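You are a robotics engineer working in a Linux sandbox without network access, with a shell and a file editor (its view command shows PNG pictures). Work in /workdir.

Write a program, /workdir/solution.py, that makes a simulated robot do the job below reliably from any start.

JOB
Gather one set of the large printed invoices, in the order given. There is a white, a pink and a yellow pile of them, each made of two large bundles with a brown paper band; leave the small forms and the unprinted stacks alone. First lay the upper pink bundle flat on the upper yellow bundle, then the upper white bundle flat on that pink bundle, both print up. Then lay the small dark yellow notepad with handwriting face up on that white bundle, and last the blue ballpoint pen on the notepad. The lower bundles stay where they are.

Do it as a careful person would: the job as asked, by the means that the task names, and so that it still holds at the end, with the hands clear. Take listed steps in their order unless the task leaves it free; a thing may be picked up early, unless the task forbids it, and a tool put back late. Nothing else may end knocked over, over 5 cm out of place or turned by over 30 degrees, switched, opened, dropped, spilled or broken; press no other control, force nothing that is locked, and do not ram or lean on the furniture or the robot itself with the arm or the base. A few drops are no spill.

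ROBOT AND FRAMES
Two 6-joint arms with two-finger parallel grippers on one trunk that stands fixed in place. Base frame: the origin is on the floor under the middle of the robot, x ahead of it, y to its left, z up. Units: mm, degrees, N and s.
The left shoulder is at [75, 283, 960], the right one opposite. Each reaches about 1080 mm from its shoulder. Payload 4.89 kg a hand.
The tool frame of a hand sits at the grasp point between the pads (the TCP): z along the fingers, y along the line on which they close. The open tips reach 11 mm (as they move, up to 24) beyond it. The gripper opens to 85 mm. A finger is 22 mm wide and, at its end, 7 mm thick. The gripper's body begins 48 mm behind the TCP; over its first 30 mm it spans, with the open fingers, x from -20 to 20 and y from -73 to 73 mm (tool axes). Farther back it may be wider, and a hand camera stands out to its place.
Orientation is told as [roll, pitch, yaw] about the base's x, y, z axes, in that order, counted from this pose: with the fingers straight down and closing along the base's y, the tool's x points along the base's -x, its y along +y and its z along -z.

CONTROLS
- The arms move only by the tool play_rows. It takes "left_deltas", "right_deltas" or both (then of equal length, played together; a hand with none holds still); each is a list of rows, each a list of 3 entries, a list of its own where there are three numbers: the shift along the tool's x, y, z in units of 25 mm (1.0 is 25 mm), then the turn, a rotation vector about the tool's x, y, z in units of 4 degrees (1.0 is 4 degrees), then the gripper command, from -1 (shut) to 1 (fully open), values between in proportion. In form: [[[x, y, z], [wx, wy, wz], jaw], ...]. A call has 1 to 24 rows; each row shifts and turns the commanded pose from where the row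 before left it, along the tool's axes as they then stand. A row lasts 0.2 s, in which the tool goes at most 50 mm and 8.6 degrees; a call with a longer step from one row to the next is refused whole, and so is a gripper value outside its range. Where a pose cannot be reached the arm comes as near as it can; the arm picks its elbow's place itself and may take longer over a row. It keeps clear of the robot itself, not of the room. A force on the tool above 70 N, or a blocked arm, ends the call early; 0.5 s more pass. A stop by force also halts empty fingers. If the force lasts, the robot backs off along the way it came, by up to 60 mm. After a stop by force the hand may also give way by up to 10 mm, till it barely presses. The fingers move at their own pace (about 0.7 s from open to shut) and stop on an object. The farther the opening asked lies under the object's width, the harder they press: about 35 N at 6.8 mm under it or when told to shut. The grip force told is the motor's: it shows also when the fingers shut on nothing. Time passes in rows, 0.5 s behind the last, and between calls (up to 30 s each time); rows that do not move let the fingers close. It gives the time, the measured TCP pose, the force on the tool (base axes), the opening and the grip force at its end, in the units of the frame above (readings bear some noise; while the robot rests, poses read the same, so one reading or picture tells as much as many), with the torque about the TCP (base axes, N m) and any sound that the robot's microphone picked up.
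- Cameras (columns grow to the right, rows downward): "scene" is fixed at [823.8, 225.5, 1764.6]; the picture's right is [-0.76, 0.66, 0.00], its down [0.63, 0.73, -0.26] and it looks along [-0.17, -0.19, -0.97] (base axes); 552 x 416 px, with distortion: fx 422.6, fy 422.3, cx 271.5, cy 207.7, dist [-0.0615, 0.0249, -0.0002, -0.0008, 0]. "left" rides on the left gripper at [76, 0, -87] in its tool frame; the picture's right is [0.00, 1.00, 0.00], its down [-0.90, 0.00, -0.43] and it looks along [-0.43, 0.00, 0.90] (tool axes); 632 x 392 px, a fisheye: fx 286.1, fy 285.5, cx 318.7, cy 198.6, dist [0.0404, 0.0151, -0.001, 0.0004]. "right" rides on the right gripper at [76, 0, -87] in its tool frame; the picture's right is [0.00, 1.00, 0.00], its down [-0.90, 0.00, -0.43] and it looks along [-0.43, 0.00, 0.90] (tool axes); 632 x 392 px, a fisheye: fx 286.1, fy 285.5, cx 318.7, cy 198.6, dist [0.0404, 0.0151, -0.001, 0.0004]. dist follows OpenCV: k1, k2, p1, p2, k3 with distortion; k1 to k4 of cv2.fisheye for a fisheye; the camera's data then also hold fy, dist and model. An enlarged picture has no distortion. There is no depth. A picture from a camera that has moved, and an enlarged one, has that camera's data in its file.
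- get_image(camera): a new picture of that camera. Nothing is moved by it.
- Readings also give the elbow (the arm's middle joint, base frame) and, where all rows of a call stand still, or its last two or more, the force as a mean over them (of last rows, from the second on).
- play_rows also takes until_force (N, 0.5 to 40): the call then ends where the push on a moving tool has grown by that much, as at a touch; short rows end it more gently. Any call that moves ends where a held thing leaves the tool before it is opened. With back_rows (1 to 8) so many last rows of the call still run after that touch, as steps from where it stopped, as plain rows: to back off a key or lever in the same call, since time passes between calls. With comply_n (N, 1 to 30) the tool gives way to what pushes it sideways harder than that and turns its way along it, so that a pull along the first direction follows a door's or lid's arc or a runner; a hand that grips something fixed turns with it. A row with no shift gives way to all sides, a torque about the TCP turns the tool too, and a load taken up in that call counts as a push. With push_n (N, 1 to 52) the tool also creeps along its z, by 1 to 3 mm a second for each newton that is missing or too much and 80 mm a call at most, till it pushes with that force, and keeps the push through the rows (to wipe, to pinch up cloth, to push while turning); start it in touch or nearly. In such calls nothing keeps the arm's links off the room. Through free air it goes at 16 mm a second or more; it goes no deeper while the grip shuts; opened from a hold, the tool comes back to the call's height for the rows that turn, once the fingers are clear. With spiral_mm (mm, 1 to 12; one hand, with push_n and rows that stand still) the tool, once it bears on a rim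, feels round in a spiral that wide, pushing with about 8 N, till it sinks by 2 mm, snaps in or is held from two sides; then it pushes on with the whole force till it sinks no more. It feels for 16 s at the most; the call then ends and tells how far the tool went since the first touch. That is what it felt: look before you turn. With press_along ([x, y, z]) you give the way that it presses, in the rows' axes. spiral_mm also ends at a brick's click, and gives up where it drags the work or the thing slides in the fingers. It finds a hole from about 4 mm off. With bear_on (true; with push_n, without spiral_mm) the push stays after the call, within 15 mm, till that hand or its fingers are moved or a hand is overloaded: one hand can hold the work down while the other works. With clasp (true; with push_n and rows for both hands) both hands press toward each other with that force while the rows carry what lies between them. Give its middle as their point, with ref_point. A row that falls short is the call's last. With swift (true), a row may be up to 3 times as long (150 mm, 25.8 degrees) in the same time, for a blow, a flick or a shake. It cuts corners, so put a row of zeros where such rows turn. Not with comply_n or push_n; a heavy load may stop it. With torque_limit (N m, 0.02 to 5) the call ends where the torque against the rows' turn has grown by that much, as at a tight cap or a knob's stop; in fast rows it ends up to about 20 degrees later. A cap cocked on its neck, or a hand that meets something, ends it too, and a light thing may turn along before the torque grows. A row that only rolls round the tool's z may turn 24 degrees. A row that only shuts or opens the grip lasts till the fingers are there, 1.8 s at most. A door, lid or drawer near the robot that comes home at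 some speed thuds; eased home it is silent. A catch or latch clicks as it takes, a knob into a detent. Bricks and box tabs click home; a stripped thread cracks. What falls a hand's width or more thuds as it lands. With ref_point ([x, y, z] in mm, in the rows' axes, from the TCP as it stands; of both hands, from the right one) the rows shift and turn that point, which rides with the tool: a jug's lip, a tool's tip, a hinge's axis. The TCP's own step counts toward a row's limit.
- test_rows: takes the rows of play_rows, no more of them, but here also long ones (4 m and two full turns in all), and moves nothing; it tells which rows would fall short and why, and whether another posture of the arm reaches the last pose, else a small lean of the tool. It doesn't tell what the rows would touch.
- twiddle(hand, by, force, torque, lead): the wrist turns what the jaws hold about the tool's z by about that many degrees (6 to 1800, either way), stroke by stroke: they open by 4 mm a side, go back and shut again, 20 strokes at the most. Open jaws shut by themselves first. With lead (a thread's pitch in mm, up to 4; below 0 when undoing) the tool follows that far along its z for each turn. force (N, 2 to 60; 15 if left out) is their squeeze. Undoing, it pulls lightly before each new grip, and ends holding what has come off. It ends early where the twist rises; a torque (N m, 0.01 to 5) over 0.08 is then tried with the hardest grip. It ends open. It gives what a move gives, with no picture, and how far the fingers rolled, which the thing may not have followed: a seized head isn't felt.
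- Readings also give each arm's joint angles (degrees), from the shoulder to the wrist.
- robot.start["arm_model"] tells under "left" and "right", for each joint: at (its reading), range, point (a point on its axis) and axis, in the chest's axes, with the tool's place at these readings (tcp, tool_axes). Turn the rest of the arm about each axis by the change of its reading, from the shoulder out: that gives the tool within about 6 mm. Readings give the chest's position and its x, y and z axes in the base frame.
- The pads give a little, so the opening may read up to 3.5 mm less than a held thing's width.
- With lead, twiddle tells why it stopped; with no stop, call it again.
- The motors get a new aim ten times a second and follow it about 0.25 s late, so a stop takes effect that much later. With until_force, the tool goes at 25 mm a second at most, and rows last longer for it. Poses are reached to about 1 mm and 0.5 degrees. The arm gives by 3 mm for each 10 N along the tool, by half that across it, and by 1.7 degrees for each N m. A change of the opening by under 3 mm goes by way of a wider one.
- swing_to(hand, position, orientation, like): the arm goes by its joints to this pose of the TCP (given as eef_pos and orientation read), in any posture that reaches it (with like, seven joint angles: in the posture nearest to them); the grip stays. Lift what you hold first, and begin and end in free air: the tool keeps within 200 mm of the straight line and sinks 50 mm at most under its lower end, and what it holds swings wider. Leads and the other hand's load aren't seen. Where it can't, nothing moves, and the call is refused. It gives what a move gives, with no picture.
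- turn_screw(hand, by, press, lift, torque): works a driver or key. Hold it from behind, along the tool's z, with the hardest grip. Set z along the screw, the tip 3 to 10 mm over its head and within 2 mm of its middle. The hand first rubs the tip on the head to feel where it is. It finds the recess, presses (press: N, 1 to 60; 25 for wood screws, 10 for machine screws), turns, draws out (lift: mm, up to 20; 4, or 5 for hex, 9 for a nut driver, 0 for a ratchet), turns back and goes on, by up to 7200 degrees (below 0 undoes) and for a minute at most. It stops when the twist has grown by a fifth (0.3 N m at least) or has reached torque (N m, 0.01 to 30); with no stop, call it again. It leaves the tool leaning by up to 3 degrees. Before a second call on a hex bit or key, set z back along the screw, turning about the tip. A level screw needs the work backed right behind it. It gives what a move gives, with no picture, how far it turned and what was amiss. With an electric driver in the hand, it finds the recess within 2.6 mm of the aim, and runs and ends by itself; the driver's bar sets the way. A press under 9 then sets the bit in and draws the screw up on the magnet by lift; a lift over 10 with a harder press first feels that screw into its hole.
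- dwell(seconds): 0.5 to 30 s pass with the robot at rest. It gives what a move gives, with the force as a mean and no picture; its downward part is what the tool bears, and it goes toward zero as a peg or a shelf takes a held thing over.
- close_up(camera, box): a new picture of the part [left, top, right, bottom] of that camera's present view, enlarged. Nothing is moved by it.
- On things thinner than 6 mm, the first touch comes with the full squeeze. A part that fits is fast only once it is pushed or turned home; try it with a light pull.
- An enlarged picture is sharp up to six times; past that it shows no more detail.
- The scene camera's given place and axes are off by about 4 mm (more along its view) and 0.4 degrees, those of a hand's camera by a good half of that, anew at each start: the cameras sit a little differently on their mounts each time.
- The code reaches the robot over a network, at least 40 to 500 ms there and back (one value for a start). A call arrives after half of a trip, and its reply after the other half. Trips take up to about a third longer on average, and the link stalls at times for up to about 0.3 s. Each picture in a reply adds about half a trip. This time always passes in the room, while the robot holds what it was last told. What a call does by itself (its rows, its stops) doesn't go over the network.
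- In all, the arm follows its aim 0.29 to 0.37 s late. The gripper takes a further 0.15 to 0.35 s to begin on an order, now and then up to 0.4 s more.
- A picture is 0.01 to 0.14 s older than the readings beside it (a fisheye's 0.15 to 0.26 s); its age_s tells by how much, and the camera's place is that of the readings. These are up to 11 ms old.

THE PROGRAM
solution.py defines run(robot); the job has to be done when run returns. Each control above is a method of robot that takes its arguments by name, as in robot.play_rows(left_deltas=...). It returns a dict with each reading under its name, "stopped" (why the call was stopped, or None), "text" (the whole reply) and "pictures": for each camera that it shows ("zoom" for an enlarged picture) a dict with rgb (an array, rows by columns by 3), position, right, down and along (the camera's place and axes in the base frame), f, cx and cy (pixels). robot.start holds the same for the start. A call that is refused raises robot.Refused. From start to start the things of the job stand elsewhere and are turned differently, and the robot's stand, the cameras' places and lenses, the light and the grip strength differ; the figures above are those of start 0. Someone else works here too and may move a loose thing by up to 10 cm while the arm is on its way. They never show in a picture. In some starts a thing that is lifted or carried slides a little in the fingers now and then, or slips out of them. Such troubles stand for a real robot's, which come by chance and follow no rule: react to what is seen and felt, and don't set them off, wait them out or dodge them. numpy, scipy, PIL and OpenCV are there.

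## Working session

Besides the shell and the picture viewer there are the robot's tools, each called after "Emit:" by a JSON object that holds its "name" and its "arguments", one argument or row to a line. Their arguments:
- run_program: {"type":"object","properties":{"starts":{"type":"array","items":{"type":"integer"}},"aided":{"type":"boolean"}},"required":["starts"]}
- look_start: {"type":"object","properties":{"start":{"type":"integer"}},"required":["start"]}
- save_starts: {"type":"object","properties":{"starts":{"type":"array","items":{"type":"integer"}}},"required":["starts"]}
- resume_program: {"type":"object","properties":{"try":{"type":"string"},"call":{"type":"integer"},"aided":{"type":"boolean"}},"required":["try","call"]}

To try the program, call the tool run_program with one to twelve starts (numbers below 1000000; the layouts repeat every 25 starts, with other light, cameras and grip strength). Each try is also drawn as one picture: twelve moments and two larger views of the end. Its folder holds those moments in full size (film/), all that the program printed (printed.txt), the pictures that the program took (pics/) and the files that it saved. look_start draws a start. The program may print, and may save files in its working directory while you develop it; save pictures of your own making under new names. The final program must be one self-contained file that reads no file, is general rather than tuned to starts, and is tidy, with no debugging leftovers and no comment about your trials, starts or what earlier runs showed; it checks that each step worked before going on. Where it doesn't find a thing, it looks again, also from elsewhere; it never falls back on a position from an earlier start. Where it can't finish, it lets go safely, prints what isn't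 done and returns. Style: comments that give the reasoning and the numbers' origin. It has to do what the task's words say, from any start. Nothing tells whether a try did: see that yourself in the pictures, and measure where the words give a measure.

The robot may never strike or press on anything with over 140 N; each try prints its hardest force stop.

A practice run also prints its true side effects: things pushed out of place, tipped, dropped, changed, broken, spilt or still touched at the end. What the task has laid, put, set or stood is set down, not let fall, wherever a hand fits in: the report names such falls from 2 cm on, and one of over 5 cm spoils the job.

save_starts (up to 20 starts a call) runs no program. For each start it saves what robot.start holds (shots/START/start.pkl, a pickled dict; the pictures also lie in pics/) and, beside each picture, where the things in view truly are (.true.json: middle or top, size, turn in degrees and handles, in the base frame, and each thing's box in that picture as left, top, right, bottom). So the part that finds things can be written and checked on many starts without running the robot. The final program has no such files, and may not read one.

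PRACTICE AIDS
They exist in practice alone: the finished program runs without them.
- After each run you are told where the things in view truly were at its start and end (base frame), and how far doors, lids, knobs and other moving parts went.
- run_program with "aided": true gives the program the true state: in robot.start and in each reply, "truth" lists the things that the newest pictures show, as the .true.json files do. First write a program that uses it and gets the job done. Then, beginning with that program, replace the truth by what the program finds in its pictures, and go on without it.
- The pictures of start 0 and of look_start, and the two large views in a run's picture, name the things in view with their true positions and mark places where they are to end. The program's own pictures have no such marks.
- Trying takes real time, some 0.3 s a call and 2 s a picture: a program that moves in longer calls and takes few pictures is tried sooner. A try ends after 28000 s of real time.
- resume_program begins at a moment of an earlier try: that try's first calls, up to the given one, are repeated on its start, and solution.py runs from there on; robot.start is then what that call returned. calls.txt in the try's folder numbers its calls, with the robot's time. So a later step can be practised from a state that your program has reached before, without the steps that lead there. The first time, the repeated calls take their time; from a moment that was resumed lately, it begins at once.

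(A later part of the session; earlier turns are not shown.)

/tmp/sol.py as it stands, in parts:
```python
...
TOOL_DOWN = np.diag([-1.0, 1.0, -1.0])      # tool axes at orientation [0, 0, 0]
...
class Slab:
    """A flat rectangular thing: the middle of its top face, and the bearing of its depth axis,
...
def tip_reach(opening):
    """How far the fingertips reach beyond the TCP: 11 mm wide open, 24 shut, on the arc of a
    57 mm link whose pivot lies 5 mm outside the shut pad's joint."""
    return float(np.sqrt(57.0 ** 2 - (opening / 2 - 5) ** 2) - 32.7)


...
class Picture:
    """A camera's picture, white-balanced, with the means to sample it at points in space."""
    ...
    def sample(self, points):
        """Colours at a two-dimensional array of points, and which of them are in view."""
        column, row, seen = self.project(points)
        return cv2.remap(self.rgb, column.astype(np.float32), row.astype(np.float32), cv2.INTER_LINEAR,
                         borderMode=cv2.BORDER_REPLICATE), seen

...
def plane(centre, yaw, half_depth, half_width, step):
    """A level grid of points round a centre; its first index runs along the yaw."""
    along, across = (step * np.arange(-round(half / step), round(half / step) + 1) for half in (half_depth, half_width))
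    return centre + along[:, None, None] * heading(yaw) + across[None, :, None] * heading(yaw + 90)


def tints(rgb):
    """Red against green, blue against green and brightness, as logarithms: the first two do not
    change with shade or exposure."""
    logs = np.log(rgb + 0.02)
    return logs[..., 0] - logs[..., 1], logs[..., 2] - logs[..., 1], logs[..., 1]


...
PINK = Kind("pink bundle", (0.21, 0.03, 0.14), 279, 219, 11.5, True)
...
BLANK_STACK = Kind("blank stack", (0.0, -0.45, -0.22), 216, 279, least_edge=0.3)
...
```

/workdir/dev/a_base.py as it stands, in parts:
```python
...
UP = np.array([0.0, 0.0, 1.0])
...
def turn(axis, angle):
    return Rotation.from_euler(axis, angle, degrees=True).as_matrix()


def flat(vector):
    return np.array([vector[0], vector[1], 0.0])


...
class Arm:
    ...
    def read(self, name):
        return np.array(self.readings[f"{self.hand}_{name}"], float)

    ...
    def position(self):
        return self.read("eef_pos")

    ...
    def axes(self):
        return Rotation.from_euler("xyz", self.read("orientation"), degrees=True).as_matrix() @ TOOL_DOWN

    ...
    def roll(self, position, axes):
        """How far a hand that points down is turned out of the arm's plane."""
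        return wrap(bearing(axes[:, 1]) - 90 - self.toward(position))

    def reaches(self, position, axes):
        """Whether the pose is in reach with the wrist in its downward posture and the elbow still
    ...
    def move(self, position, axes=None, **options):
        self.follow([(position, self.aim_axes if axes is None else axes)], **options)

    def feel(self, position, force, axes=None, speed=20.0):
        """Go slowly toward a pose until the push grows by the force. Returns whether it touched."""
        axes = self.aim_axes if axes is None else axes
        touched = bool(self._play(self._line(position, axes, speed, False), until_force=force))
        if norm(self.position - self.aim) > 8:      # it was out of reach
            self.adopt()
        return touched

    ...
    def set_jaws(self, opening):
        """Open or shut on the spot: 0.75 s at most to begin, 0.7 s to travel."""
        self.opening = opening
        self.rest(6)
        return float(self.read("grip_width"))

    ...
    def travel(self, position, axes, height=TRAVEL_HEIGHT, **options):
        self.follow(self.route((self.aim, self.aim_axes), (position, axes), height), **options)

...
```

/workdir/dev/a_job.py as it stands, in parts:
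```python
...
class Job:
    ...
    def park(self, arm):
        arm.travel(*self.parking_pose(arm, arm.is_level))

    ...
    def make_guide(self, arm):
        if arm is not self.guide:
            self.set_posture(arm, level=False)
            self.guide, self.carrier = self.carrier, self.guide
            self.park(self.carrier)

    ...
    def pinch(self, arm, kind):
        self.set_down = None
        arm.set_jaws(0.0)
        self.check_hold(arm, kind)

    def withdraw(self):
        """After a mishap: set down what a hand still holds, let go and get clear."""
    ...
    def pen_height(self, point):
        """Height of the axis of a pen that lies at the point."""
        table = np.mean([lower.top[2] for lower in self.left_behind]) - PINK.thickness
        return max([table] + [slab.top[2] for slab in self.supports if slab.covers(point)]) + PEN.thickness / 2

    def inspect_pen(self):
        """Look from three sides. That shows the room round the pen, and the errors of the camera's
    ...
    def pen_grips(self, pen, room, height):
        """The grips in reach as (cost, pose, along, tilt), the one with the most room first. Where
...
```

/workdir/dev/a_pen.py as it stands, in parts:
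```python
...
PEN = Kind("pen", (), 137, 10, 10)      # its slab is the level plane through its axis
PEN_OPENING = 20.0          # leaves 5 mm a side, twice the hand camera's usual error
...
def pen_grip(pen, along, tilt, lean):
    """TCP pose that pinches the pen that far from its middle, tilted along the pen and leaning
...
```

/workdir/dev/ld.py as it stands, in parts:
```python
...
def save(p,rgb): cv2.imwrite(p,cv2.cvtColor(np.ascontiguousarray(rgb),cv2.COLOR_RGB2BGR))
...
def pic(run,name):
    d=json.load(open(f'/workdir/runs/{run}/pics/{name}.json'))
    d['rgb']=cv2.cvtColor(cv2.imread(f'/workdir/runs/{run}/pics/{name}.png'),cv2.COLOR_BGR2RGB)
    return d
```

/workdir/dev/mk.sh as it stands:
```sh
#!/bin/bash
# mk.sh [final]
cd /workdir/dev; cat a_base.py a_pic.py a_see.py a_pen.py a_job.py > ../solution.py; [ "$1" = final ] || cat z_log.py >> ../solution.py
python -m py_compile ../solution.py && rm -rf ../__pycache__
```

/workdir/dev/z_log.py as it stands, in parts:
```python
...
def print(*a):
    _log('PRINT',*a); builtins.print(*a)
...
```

View /tmp/t1.png

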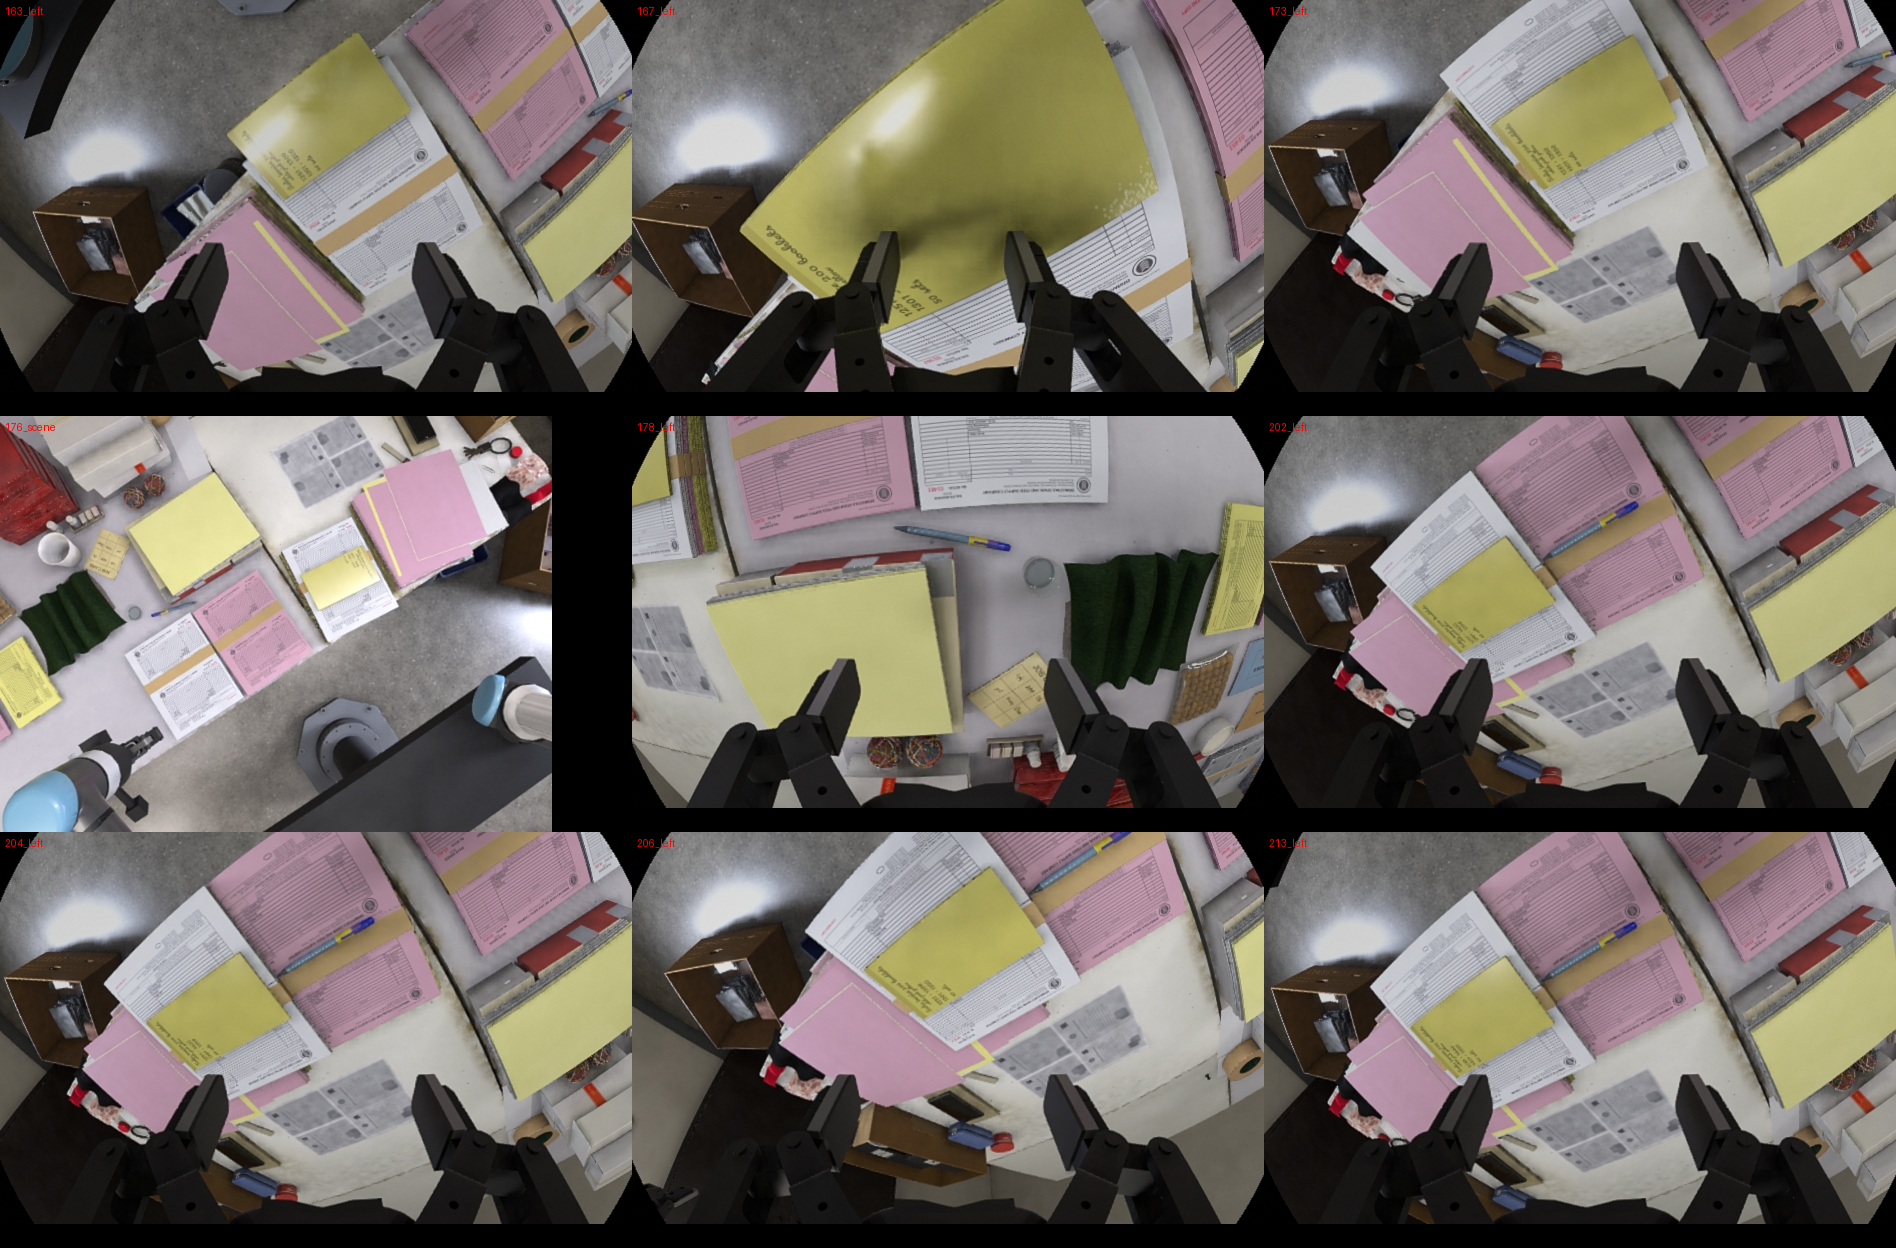

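```bash
cd /workdir; cat > solution.py <<'E'
def run(robot):
    r=robot.start
    print({k:r[k] for k in ('left_eef_pos','left_orientation','left_grip_width','left_force','left_moment')})
    for c in ('left','scene'):
        r=robot.get_image(camera=c)
        for t in r.get('truth',[]):
            if any(w in str(t.get('name','')) for w in ('pen','notepad')): print(c,t)
E
```

```text
(no output)
```

Emit:
{"name": "resume_program", "arguments": {
  "try": "025_start81",
  "call": 157,
  "aided": true
}}

```text
start 81: the program ran to its end; ended at 407 s after 2 calls; force stops 0; side effects: pen is still touched; picture: runs/026_start81/film.png
truly, at the start (base frame, mm): banded pink invoice bundle 01257 middle [646.0, 63.0, 777.0], turned -89.0 degrees; banded yellow invoice bundle 01257 middle [638.0, -213.0, 777.0], turned -96.0 degrees; banded white invoice bundle 01257 middle [652.0, 291.0, 778.0], turned -90.0 degrees; yellow notepad middle [875.0, 101.0, 842.0], turned -90.0 degrees; blue ballpoint pen middle [823.0, 212.0, 766.0], turned -106.0 degrees; banded yellow invoice bundle 01401 middle [639.0, -212.0, 766.0], turned -96.0 degrees; banded white invoice bundle 01401 middle [650.0, 290.0, 766.0], turned -90.0 degrees; banded pink invoice bundle 01401 middle [648.0, 64.0, 766.0], turned -89.0 degrees; face-down pink sheet 01248 middle [662.0, -474.0, 793.0], its own corners [[513.0, -568.0, 793.0], [533.0, -353.0, 793.0], [811.0, -380.0, 793.0], [790.0, -595.0, 793.0]], 100% lying open; gathered invoice stack middle [655.0, -468.0, 784.0], turned -96.0 degrees; gathered invoice stack middle [648.0, -462.0, 768.0], turned -97.0 degrees; face-down yellow sheet 01249 middle [666.0, -497.0, 794.0], its own corners [[506.0, -571.0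, 794.0], [554.0, -361.0, 793.0], [826.0, -423.0, 793.0], [777.0, -634.0, 792.0]], 100% lying open; face-down pink sheet 01249 middle [653.0, -503.0, 794.0], its own corners [[493.0, -577.0, 794.0], [541.0, -367.0, 794.0], [813.0, -429.0, 794.0], [764.0, -640.0, 792.0]], 100% lying open; small clear cup middle [872.0, 312.0, 778.0], turned -90.0 degrees; grey card box lid middle [948.0, -44.0, 809.0], turned -91.0 degrees; face-down white sheet 01249 middle [668.0, -530.0, 793.0], its own corners [[513.0, -615.0, 793.0], [547.0, -402.0, 793.0], [823.0, -445.0, 793.0], [789.0, -659.0, 791.0]], 100% lying open
truly, at the end (base frame, mm): banded pink invoice bundle 01257 middle [638.0, -217.0, 788.0], turned -97.0 degrees; banded yellow invoice bundle 01257 middle [639.0, -213.0, 777.0], turned -95.0 degrees; banded white invoice bundle 01257 middle [636.0, -217.0, 800.0], turned -97.0 degrees; yellow notepad middle [637.0, -222.0, 809.0], turned -97.0 degrees; blue ballpoint pen middle [824.0, 215.0, 845.0], turned -106.0 degrees; small clear cup middle [872.0, 312.0, 778.0], turned -90.0 degrees; taped paper box middle [956.0, 109.0, 789.0], turned -92.0 degrees; banded white invoice bundle 01401 middle [650.0, 290.0, 766.0], turned -90.0 degrees; blank yellow paper stack middle [952.0, 50.0, 836.0], turned -88.0 degrees; white paper stack middle [949.0, 46.0, 825.0], turned -89.0 degrees; grey rag middle [982.0, 431.0, 762.0], its own corners [[900.0, 488.0, 761.0], [919.0, 353.0, 761.0], [1069.0, 375.0, 762.0], [1041.0, 511.0, 761.0]], 92% lying open; job card pad middle [1066.0, 292.0, 761.0], turned -56.0 degrees; green rag middle [956.0, 480.0, 776.0], its own corners [[857.0, 619.0, 763.0], [865.0, 346.0, 761.0], [1063.0, 366.0, 761.0], [1056.0, 609.0, 761.0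]], 56% lying open; banded pink invoice bundle 01401 middle [647.0, 64.0, 766.0], turned -89.0 degrees; grey card box lid middle [948.0, -44.0, 809.0], turned -91.0 degrees; white plastic cup middle [1118.0, 386.0, 806.0], turned -90.0 degrees
{'left_eef_pos': [834.1, 249.0, 887.2], 'left_orientation': [-0.2, 20.3, 73.7], 'left_grip_width': 9.6, 'left_force': [-0.1, -0.2, 0.4], 'left_moment': [-0.03, -0.01, 0.0]}
left {'name': 'yellow notepad', 'centre': [637.0, -222.0, 809.0], 'size': [190.0, 108.0, 6.0], 'yaw': -97.0, 'tilt': 0, 'foot_top_z': [806.0, 812.0]}
left {'name': 'blue ballpoint pen', 'centre': [824.0, 215.0, 845.0], 'size': [137.0, 10.0, 12.0], 'yaw': -106.0, 'tilt': 25, 'foot_top_z': [811.0, 879.0]}
scene {'name': 'yellow notepad', 'centre': [637.0, -222.0, 809.0], 'size': [190.0, 108.0, 6.0], 'yaw': -97.0, 'tilt': 0, 'foot_top_z': [806.0, 812.0]}
scene {'name': 'blue ballpoint pen', 'centre': [824.0, 215.0, 845.0], 'size': [137.0, 10.0, 12.0], 'yaw': -106.0, 'tilt': 25, 'foot_top_z': [811.0, 879.0]}
```

```bash
cd /workdir; ls runs/026_start81/pics
```

```text
197_left.json
197_left.png
198_scene.json
198_scene.png
```

Emit:
{"name": "resume_program", "arguments": {
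  "try": "025_start81",
  "call": 156,
  "aided": true
}}

```text
start 81: the program ran to its end; ended at 403 s after 2 calls; force stops 0; side effects: pen is still touched; picture: runs/027_start81/film.png
truly, at the start (base frame, mm): banded pink invoice bundle 01257 middle [646.0, 63.0, 777.0], turned -89.0 degrees; banded yellow invoice bundle 01257 middle [638.0, -213.0, 777.0], turned -96.0 degrees; banded white invoice bundle 01257 middle [652.0, 291.0, 778.0], turned -90.0 degrees; yellow notepad middle [875.0, 101.0, 842.0], turned -90.0 degrees; blue ballpoint pen middle [823.0, 212.0, 766.0], turned -106.0 degrees; banded yellow invoice bundle 01401 middle [639.0, -212.0, 766.0], turned -96.0 degrees; banded white invoice bundle 01401 middle [650.0, 290.0, 766.0], turned -90.0 degrees; banded pink invoice bundle 01401 middle [648.0, 64.0, 766.0], turned -89.0 degrees; face-down pink sheet 01248 middle [662.0, -474.0, 793.0], its own corners [[513.0, -568.0, 793.0], [533.0, -353.0, 793.0], [811.0, -380.0, 793.0], [790.0, -595.0, 793.0]], 100% lying open; gathered invoice stack middle [655.0, -468.0, 784.0], turned -96.0 degrees; gathered invoice stack middle [648.0, -462.0, 768.0], turned -97.0 degrees; face-down yellow sheet 01249 middle [666.0, -497.0, 794.0], its own corners [[506.0, -571.0, 794.0], [554.0, -361.0, 793.0], [826.0, -423.0, 793.0], [777.0, -634.0, 792.0]], 100% lying open; face-down pink sheet 01249 middle [653.0, -503.0, 794.0], its own corners [[493.0, -577.0, 794.0], [541.0, -367.0, 794.0], [813.0, -429.0, 794.0], [764.0, -640.0, 792.0]], 100% lying open; small clear cup middle [872.0, 312.0, 778.0], turned -90.0 degrees; grey card box lid middle [948.0, -44.0, 809.0], turned -91.0 degrees; face-down white sheet 01249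 middle [668.0, -530.0, 793.0], its own corners [[513.0, -615.0, 793.0], [547.0, -402.0, 793.0], [823.0, -445.0, 793.0], [789.0, -659.0, 791.0]], 100% lying open
truly, at the end (base frame, mm): banded pink invoice bundle 01257 middle [638.0, -217.0, 788.0], turned -97.0 degrees; banded yellow invoice bundle 01257 middle [639.0, -213.0, 777.0], turned -95.0 degrees; banded white invoice bundle 01257 middle [636.0, -217.0, 800.0], turned -97.0 degrees; yellow notepad middle [637.0, -222.0, 809.0], turned -97.0 degrees; blue ballpoint pen middle [825.0, 212.0, 766.0], turned -106.0 degrees; small clear cup middle [872.0, 312.0, 778.0], turned -90.0 degrees; taped paper box middle [956.0, 109.0, 789.0], turned -92.0 degrees; banded white invoice bundle 01401 middle [650.0, 290.0, 766.0], turned -90.0 degrees; grey rag middle [982.0, 431.0, 762.0], its own corners [[900.0, 488.0, 761.0], [919.0, 353.0, 761.0], [1069.0, 375.0, 762.0], [1041.0, 511.0, 761.0]], 92% lying open; blank yellow paper stack middle [952.0, 50.0, 836.0], turned -88.0 degrees; white paper stack middle [949.0, 46.0, 825.0], turned -89.0 degrees; job card pad middle [1066.0, 292.0, 761.0], turned -56.0 degrees; green rag middle [956.0, 480.0, 776.0], its own corners [[857.0, 619.0, 763.0], [865.0, 346.0, 761.0], [1063.0, 366.0, 761.0], [1056.0, 609.0, 761.0]], 56% lying open; banded pink invoice bundle 01401 middle [647.0, 64.0, 766.0], turned -89.0 degrees; grey card box middle [948.0, -44.0, 786.0], turned -91.0 degrees; grey card box lid middle [948.0, -44.0, 809.0], turned -91.0 degrees
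{'left_eef_pos': [835.8, 248.2, 786.6], 'left_orientation': [-0.2, 20.3, 74.2], 'left_grip_width': 9.6, 'left_force': [0.0, -0.3, 1.2], 'left_moment': [-0.04, -0.01, -0.01]}
left {'name': 'yellow notepad', 'centre': [637.0, -222.0, 809.0], 'size': [190.0, 108.0, 6.0], 'yaw': -97.0, 'tilt': 0, 'foot_top_z': [806.0, 812.0]}
left {'name': 'blue ballpoint pen', 'centre': [825.0, 212.0, 766.0], 'size': [137.0, 10.0, 12.0], 'yaw': -106.0, 'tilt': 0, 'foot_top_z': [760.0, 772.0]}
scene {'name': 'yellow notepad', 'centre': [637.0, -222.0, 809.0], 'size': [190.0, 108.0, 6.0], 'yaw': -97.0, 'tilt': 0, 'foot_top_z': [806.0, 812.0]}
scene {'name': 'blue ballpoint pen', 'centre': [825.0, 212.0, 766.0], 'size': [137.0, 10.0, 12.0], 'yaw': -106.0, 'tilt': 0, 'foot_top_z': [760.0, 772.0]}
```

```bash
cd /workdir; python - <<'E'
from PIL import Image
import glob
a=[Image.open(glob.glob(f'runs/{r}_start81/pics/*_left.png')[0]).convert('RGB').resize((948,588)) for r in ('027','026')]
W=Image.new('RGB',(1896,588)); W.paste(a[0],(0,0)); W.paste(a[1],(948,0)); W.save('/tmp/t1.png')
E
cat dev/ld.py
```

```text
import pickle, json, numpy as np, cv2
def load(i):
    s=pickle.load(open(f'/workdir/shots/{i}/start.pkl','rb'))
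    T={}
    for c in ['scene','left','right']:
        for t in json.load(open(f'/workdir/shots/{i}/pics/000_{c}.true.json'))['things']:
            T[t['name']]=t
    return s,T
def save(p,rgb): cv2.imwrite(p,cv2.cvtColor(np.ascontiguousarray(rgb),cv2.COLOR_RGB2BGR))
import glob
def looks(run):
    return [pickle.load(open(f,'rb')) for f in sorted(glob.glob(f'/workdir/runs/{run}/look*.pkl'))]
def tile(ims,cols,path,w=None):
    if w: ims=[cv2.resize(i,(w,int(i.shape[0]*w/i.shape[1])),interpolation=cv2.INTER_AREA if w<i.shape[1] else cv2.INTER_CUBIC) for i in ims]
    H=max(i.shape[0] for i in ims); W=max(i.shape[1] for i in ims)
    out=np.zeros((H*((len(ims)+cols-1)//cols),W*cols,3),np.uint8)
    for k,i in enumerate(ims): out[H*(k//cols):H*(k//cols)+i.shape[0],W*(k%cols):W*(k%cols)+i.shape[1]]=i
    save(path,out)
def pic(run,name):
    d=json.load(open(f'/workdir/runs/{run}/pics/{name}.json'))
    d['rgb']=cv2.cvtColor(cv2.imread(f'/workdir/runs/{run}/pics/{name}.png'),cv2.COLOR_BGR2RGB)
    return d
```

View /tmp/t1.png

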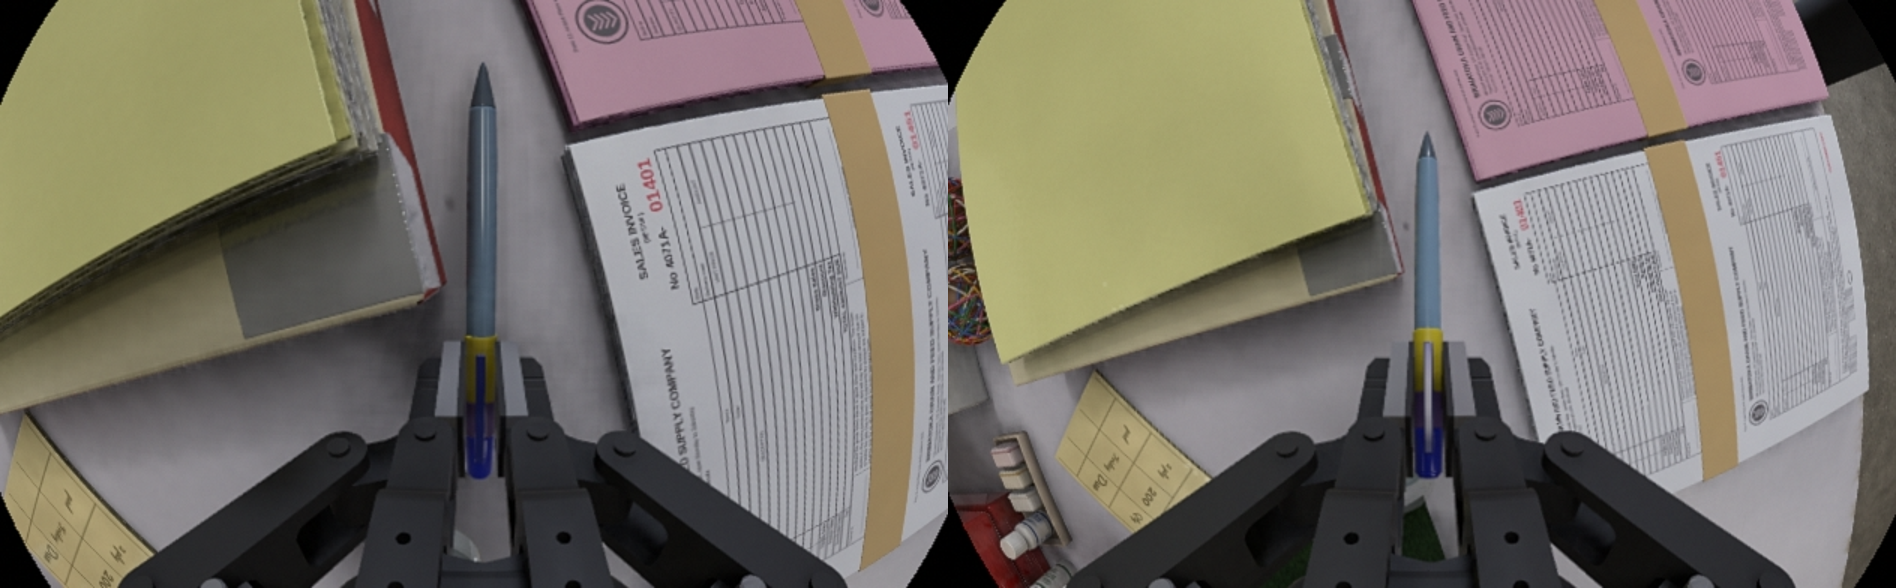

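```bash
cd /workdir; cat >> dev/a_pen.py <<'E'


def pen_tipping(before, after, pen, tips, hinge):
    """By what angle the pen has turned between two pictures of the hand that holds it. It can only
    turn about the hinge, the line between the fingertips. The right angle is the one at which
    its blue and yellow parts, followed to just beyond its ends, look as they did."""
    strip = plane(pen.top, pen.yaw, PEN.depth / 2 + 8, 4, 1.0) - tips

    def colours(picture, angle):
        points = tips + strip @ Rotation.from_rotvec(hinge * angle, degrees=True).as_matrix().T
        rgb, _ = picture.sample(picture.position + (points - before.position) @ before.frame.T @ picture.frame)
        red, blue, _ = tints(cv2.blur(rgb, (3, 3)))
        # The ring is far yellower than any paper. It counts even under the clip, whose blue may glare.
        return np.where(blue.min(axis=1) < -0.9, -1.0, np.clip((blue - red).max(axis=1) / 0.3, 0, 1))

    first = colours(before, 0)
    misfit = lambda angle: ((colours(after, angle) - first) ** 2).sum()
    if DEBUG: print([(a, round(misfit(a))) for a in range(-60, 61, 5)]); print(first.round(1).tolist()); print(colours(after,0).round(1).tolist())
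    return min(range(-60, 61, 5), key=lambda angle: misfit(angle) + 0.1 * abs(angle))
E
cd dev; ./mk.sh final; cp ../solution.py /tmp/sol.py; cat > x4.py <<'E'
import sys; sys.path.insert(0,'/tmp')
from ld import *
import sol; from sol import *
sol.DEBUG=1
P=lambda r:Picture(pic(r,glob.glob(f'/workdir/runs/{r}/pics/*_left.png')[0].split('/')[-1][:-4]),True)
b,a=P('027_start81'),P('026_start81')
ax=Rotation.from_euler('xyz',[-0.2,20.3,74.2],degrees=True).as_matrix()@TOOL_DOWN
tips=np.array([835.8,248.2,786.6])+ax[:,2]*tip_reach(10)
print(tips)
print(pen_tipping(b,a,Slab(np.array([825,212,766.]),74,137,10),tips,ax[:,1]))
E
python x4.py; cd ..; awk '{printf "%s:%s:%s ",$1,$2,substr($4,1,4)}' runs/025_start79/calls.txt | fold -w 220 | sed -n 6,10p; ls runs/025_start79/pics | grep png | tr '\n' ' '
```

```text
[833.58616352 240.06494009 763.80943774]
[(-60, 67), (-55, 56), (-50, 49), (-45, 46), (-40, 42), (-35, 36), (-30, 24), (-25, 24), (-20, 26), (-15, 25), (-10, 27), (-5, 30), (0, 30), (5, 32), (10, 39), (15, 49), (20, 50), (25, 54), (30, 61), (35, 71), (40, 82), (45, 93), (50, 117), (55, 149), (60, 193)]
[0.0, 0.0, 0.0, 0.0, 0.0, 0.0, 0.0, 0.0, 0.0, 0.0, 0.0, 0.10000000149011612, 0.30000001192092896, 0.4000000059604645, 0.5, 0.6000000238418579, 0.6000000238418579, 0.699999988079071, 0.699999988079071, 0.699999988079071, 0.699999988079071, 0.699999988079071, 0.6000000238418579, 0.6000000238418579, 0.800000011920929, 0.800000011920929, 0.8999999761581421, 0.8999999761581421, 0.8999999761581421, 0.800000011920929, 0.800000011920929, 0.800000011920929, 0.800000011920929, 0.800000011920929, 0.800000011920929, 0.800000011920929, 0.800000011920929, 0.800000011920929, 0.800000011920929, 0.800000011920929, 0.800000011920929, 0.800000011920929, 0.800000011920929, 0.800000011920929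, 0.800000011920929, 0.800000011920929, 0.800000011920929, 0.800000011920929, 0.800000011920929, 0.800000011920929, 0.800000011920929, 0.800000011920929, 0.800000011920929, 0.800000011920929, 0.800000011920929, 0.800000011920929, 0.800000011920929, 0.800000011920929, 0.8999999761581421, 0.8999999761581421, 0.8999999761581421, 0.8999999761581421, 0.8999999761581421, 0.8999999761581421, 1.0, 0.8999999761581421, 0.8999999761581421, 1.0, 1.0, 1.0, 1.0, 1.0, 1.0, 1.0, 1.0, 1.0, 1.0, 1.0, 1.0, 1.0, 1.0, 1.0, 1.0, 1.0, 1.0, 1.0, 1.0, 1.0, 1.0, 1.0, 1.0, 1.0, 1.0, 1.0, 1.0, 0.699999988079071, 0.0, 0.0, -1.0, -1.0, -1.0, -1.0, -1.0, -1.0, -1.0, -1.0, -1.0, -1.0, -1.0, -1.0, -1.0, 1.0, 1.0, 1.0, 1.0, 1.0, 1.0, 1.0, 1.0, 1.0, 1.0, 1.0, 1.0, 1.0, 1.0, 1.0, 1.0, 1.0, 1.0, 1.0, 1.0, 1.0, 1.0, 1.0, 1.0, 1.0, 1.0, 1.0, 1.0, 1.0, 1.0, 1.0, 1.0, 1.0, 1.0, 1.0, 0.30000001192092896, 0.10000000149011612, 0.0, 0.0, 0.0, 0.0, 0.0]
[0.0, 0.0, 0.0, 0.0, 0.0, 0.0, 0.0, 0.0, 0.0, 0.0, 0.0, 0.0, 0.0, 0.0, 0.0, 0.0, 0.0, 0.0, 0.0, 0.0, 0.0, 0.0, 0.0, 0.0, 0.0, 0.0, 0.0, 0.0, 0.0, 0.0, 0.0, 0.0, 0.0, 0.0, 0.0, 0.20000000298023224, 0.4000000059604645, 0.5, 0.6000000238418579, 0.6000000238418579, 0.699999988079071, 0.800000011920929, 0.8999999761581421, 1.0, 1.0, 1.0, 1.0, 1.0, 1.0, 1.0, 1.0, 1.0, 1.0, 1.0, 1.0, 1.0, 1.0, 1.0, 1.0, 1.0, 1.0, 1.0, 1.0, 1.0, 1.0, 1.0, 1.0, 1.0, 1.0, 1.0, 1.0, 1.0, 1.0, 1.0, 1.0, 1.0, 1.0, 1.0, 1.0, 1.0, 1.0, 1.0, 1.0, 1.0, 1.0, 1.0, 1.0, 1.0, 1.0, 1.0, 1.0, 1.0, 1.0, 0.0, 0.0, -1.0, -1.0, -1.0, -1.0, -1.0, -1.0, -1.0, -1.0, -1.0, -1.0, -1.0, -1.0, -1.0, -1.0, -1.0, -1.0, -1.0, -1.0, 0.10000000149011612, 0.10000000149011612, 0.6000000238418579, 1.0, 1.0, 0.8999999761581421, 0.8999999761581421, 0.8999999761581421, 1.0, 1.0, 1.0, 1.0, 1.0, 1.0, 1.0, 1.0, 1.0, 1.0, 1.0, 1.0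, 1.0, 1.0, 1.0, 1.0, 1.0, 1.0, 1.0, 1.0, 1.0, 1.0, 1.0, 1.0, 0.6000000238418579, 0.0, 0.0, 0.0, 0.0, 0.0, 0.0, 0.0]
-25
.5:play 84:185.6:get_ 85:188.9:play 86:190.1:play 87:192.4:play 88:192.5:get_ 89:196.6:play 90:198.3:play 91:201.1:play 92:201.2:get_ 93:204.0:play 94:204.1:get_ 95:212.8:play 96:215.9:play 97:216.1:get_ 98:222.3:play 99
:223.4:play 100:225.9:play 101:226.0:get_ 102:228.7:play 103:230.4:play 104:233.0:play 105:233.1:get_ 106:239.5:play 107:239.6:test 108:239.8:test 109:245.1:play 110:246.3:play 111:248.6:play 112:249.8:play 113:252.1:pla
y 114:254.5:play 115:255.7:play 116:261.2:play 117:262.4:play 118:265.3:play 119:266.5:play 120:268.5:play 121:271.1:play 122:274.0:play 123:279.6:play 124:281.2:play 125:282.9:play 126:283.1:get_ 127:286.0:play 128:287.
2:play 129:289.6:play 130:289.7:get_ 131:291.5:play 132:293.9:play 133:294.0:get_ 134:296.7:play 135:296.9:get_ 136:299.9:play 137:301.1:play 138:303.4:play 139:303.5:get_ 140:307.4:play 141:309.1:play 142:311.5:play 143
:311.7:get_ 144:315.0:play 145:315.1:get_ 146:322.1:play 147:322.2:get_ 148:324.3:play 149:328.6:swin 150:333.7:play 151:338.1:play 152:338.2:get_ 153:342.1:play 154:342.2:get_ 155:348.0:play 156:348.9:play 157:349.1:get
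000_left.png 000_right.png 000_scene.png 012_right.png 014_right.png 017_right.png 019_right.png 024_right.png 031_right.png 057_right.png 062_right.png 068_right.png 071_right.png 076_right.png 082_right.png 108_right.png 113_right.png 118_right.png 120_scene.png 124_right.png 128_right.png 133_right.png 157_right.png 161_right.png 164_right.png 167_right.png 171_right.png 175_right.png 178_scene.png 180_right.png 186_left.png 188_left.png 191_left.png 207_left.png 209_left.png 
```

```bash
cd /workdir; dev/mk.sh final; cat >> solution.py <<'E'

import pickle
def run(robot):
    job=Job(robot)
    def truth(name,T=None):
        T=T or robot.get_image(camera='scene')['truth']
        return next((t for t in T if t['name']==name),None)
    for a in job.arms: job.park(a)
    job.make_guide(job.arms[0]); arm=job.guide
    sh=np.array(list(np.array(truth('yellow notepad')['centre'][:2])-[925,51])+[0])
    S=lambda p,y,k:Slab(np.array(p)+sh,y,k.depth,k.width)
    job.left_behind=[S([697,14,772],1,PINK),S([700,240,772.5],0,PINK)]
    job.supports=[S([697,14,783],1,PINK),S([700,240,783.5],0,PINK),S([1000,1,839],1.5,BLANK_STACK)]
    rng=np.random.default_rng(int(abs(arm.read('force').sum())*1000+robot.start['pictures']['scene']['position'][0]*10))
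    height=890.; out=[]
    def shot():
        r=robot.get_image(camera='left'); return r['pictures']['left'],truth('blue ballpoint pen',r['truth'])
    t=truth('blue ballpoint pen')
    for k in range(7):
      try:
        if t is None: break
        pen=Slab(np.array(t['centre'],float),t['yaw']+180,137,10); pen.top[2]=job.pen_height(pen.top)
        if k==0:
            job.places[PEN]=pen; pen,room=job.inspect_pen(); _,(p,ax),along,tilt=job.pen_grips(pen,room,height)[0]; end=lean=-1
        else:
            for _ in range(200):
                end,along,tilt,lean=rng.choice([0,180]),rng.choice([-40,-32,-24,0,24,32,40]),rng.integers(-40,41),rng.choice([0,0,6,-12,12])
                p,ax=pen_grip(replace(pen,yaw=pen.yaw+end),along,tilt,lean)
                if arm.reaches(flat(p)+UP*height,ax) and abs(arm.roll(p,ax))<120: break
        arm.travel(flat(p)+UP*height,ax,height,opening=PEN_OPENING,exact=True)
        arm.move(p+UP*15,speed=100)
        arm.feel(p-UP*5,3.0,speed=25)
        arm.aim=flat(p)+UP*(arm.position[2]-5*abs(ax[2,1]))
        job.pinch(arm,PEN)
        tips=arm.position+arm.axes[:,2]*tip_reach(10); hinge=arm.axes[:,1]
        shots=[shot()]
        d=0
        if k and rng.random()<0.55:
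            d=rng.choice([12,20,30]); long=np.sign((pen.top-tips)@pen.axis+1e-3)*pen.axis
            d*=np.sign(np.cross(hinge,long)[2])     # turning by d would raise the long end
            if abs(np.degrees(np.arccos(-(Rotation.from_rotvec(hinge*-d,degrees=True).as_matrix()@ax)[2,2])))<50: d=-d
            R=Rotation.from_rotvec(hinge*d,degrees=True).as_matrix()
            p0=arm.aim.copy(); arm.move(tips+R@(p0-tips)+UP*2,R@ax,speed=30)
        arm.move(flat(p)+UP*height,ax,speed=60); shots.append(shot())
        goal=np.array([690,14,0])+sh+np.r_[rng.uniform(-20,20,2),0]
        for _ in range(100):
            tw=turn('z',rng.uniform(-90,90)); p2=goal+tw@flat(p-pen.top)+UP*height
            if arm.reaches(p2,tw@ax) and abs(arm.roll(p2,tw@ax))<120: break
        arm.travel(p2,tw@ax,height,speed=130); shots.append(shot())
        out.append(dict(shots=shots,pen=pen,tips=tips,hinge=hinge,grip=(end,along,tilt,lean),d=d,w=float(arm.read('grip_width'))))
        pickle.dump([{**o,'pen':(o['pen'].top,o['pen'].yaw)} for o in out],open('hold.pkl','wb'))
        z=p[2]-pen.top[2]+788
        arm.feel(flat(p2)+UP*(z-8),8.0,speed=25); print(k,along,tilt,d,[s[1] and s[1]['tilt'] for s in shots],'stop %.0f'%(arm.position[2]-z))
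        arm.set_jaws(30.); arm.move(flat(arm.aim)+UP*height,speed=100); t=shot()[1]
      except Trouble as e:
        print(k,e); job.withdraw(); t=truth('blue ballpoint pen')
    job.withdraw()
E
cp solution.py dev/h_hold.py
```

```text
(no output)
```

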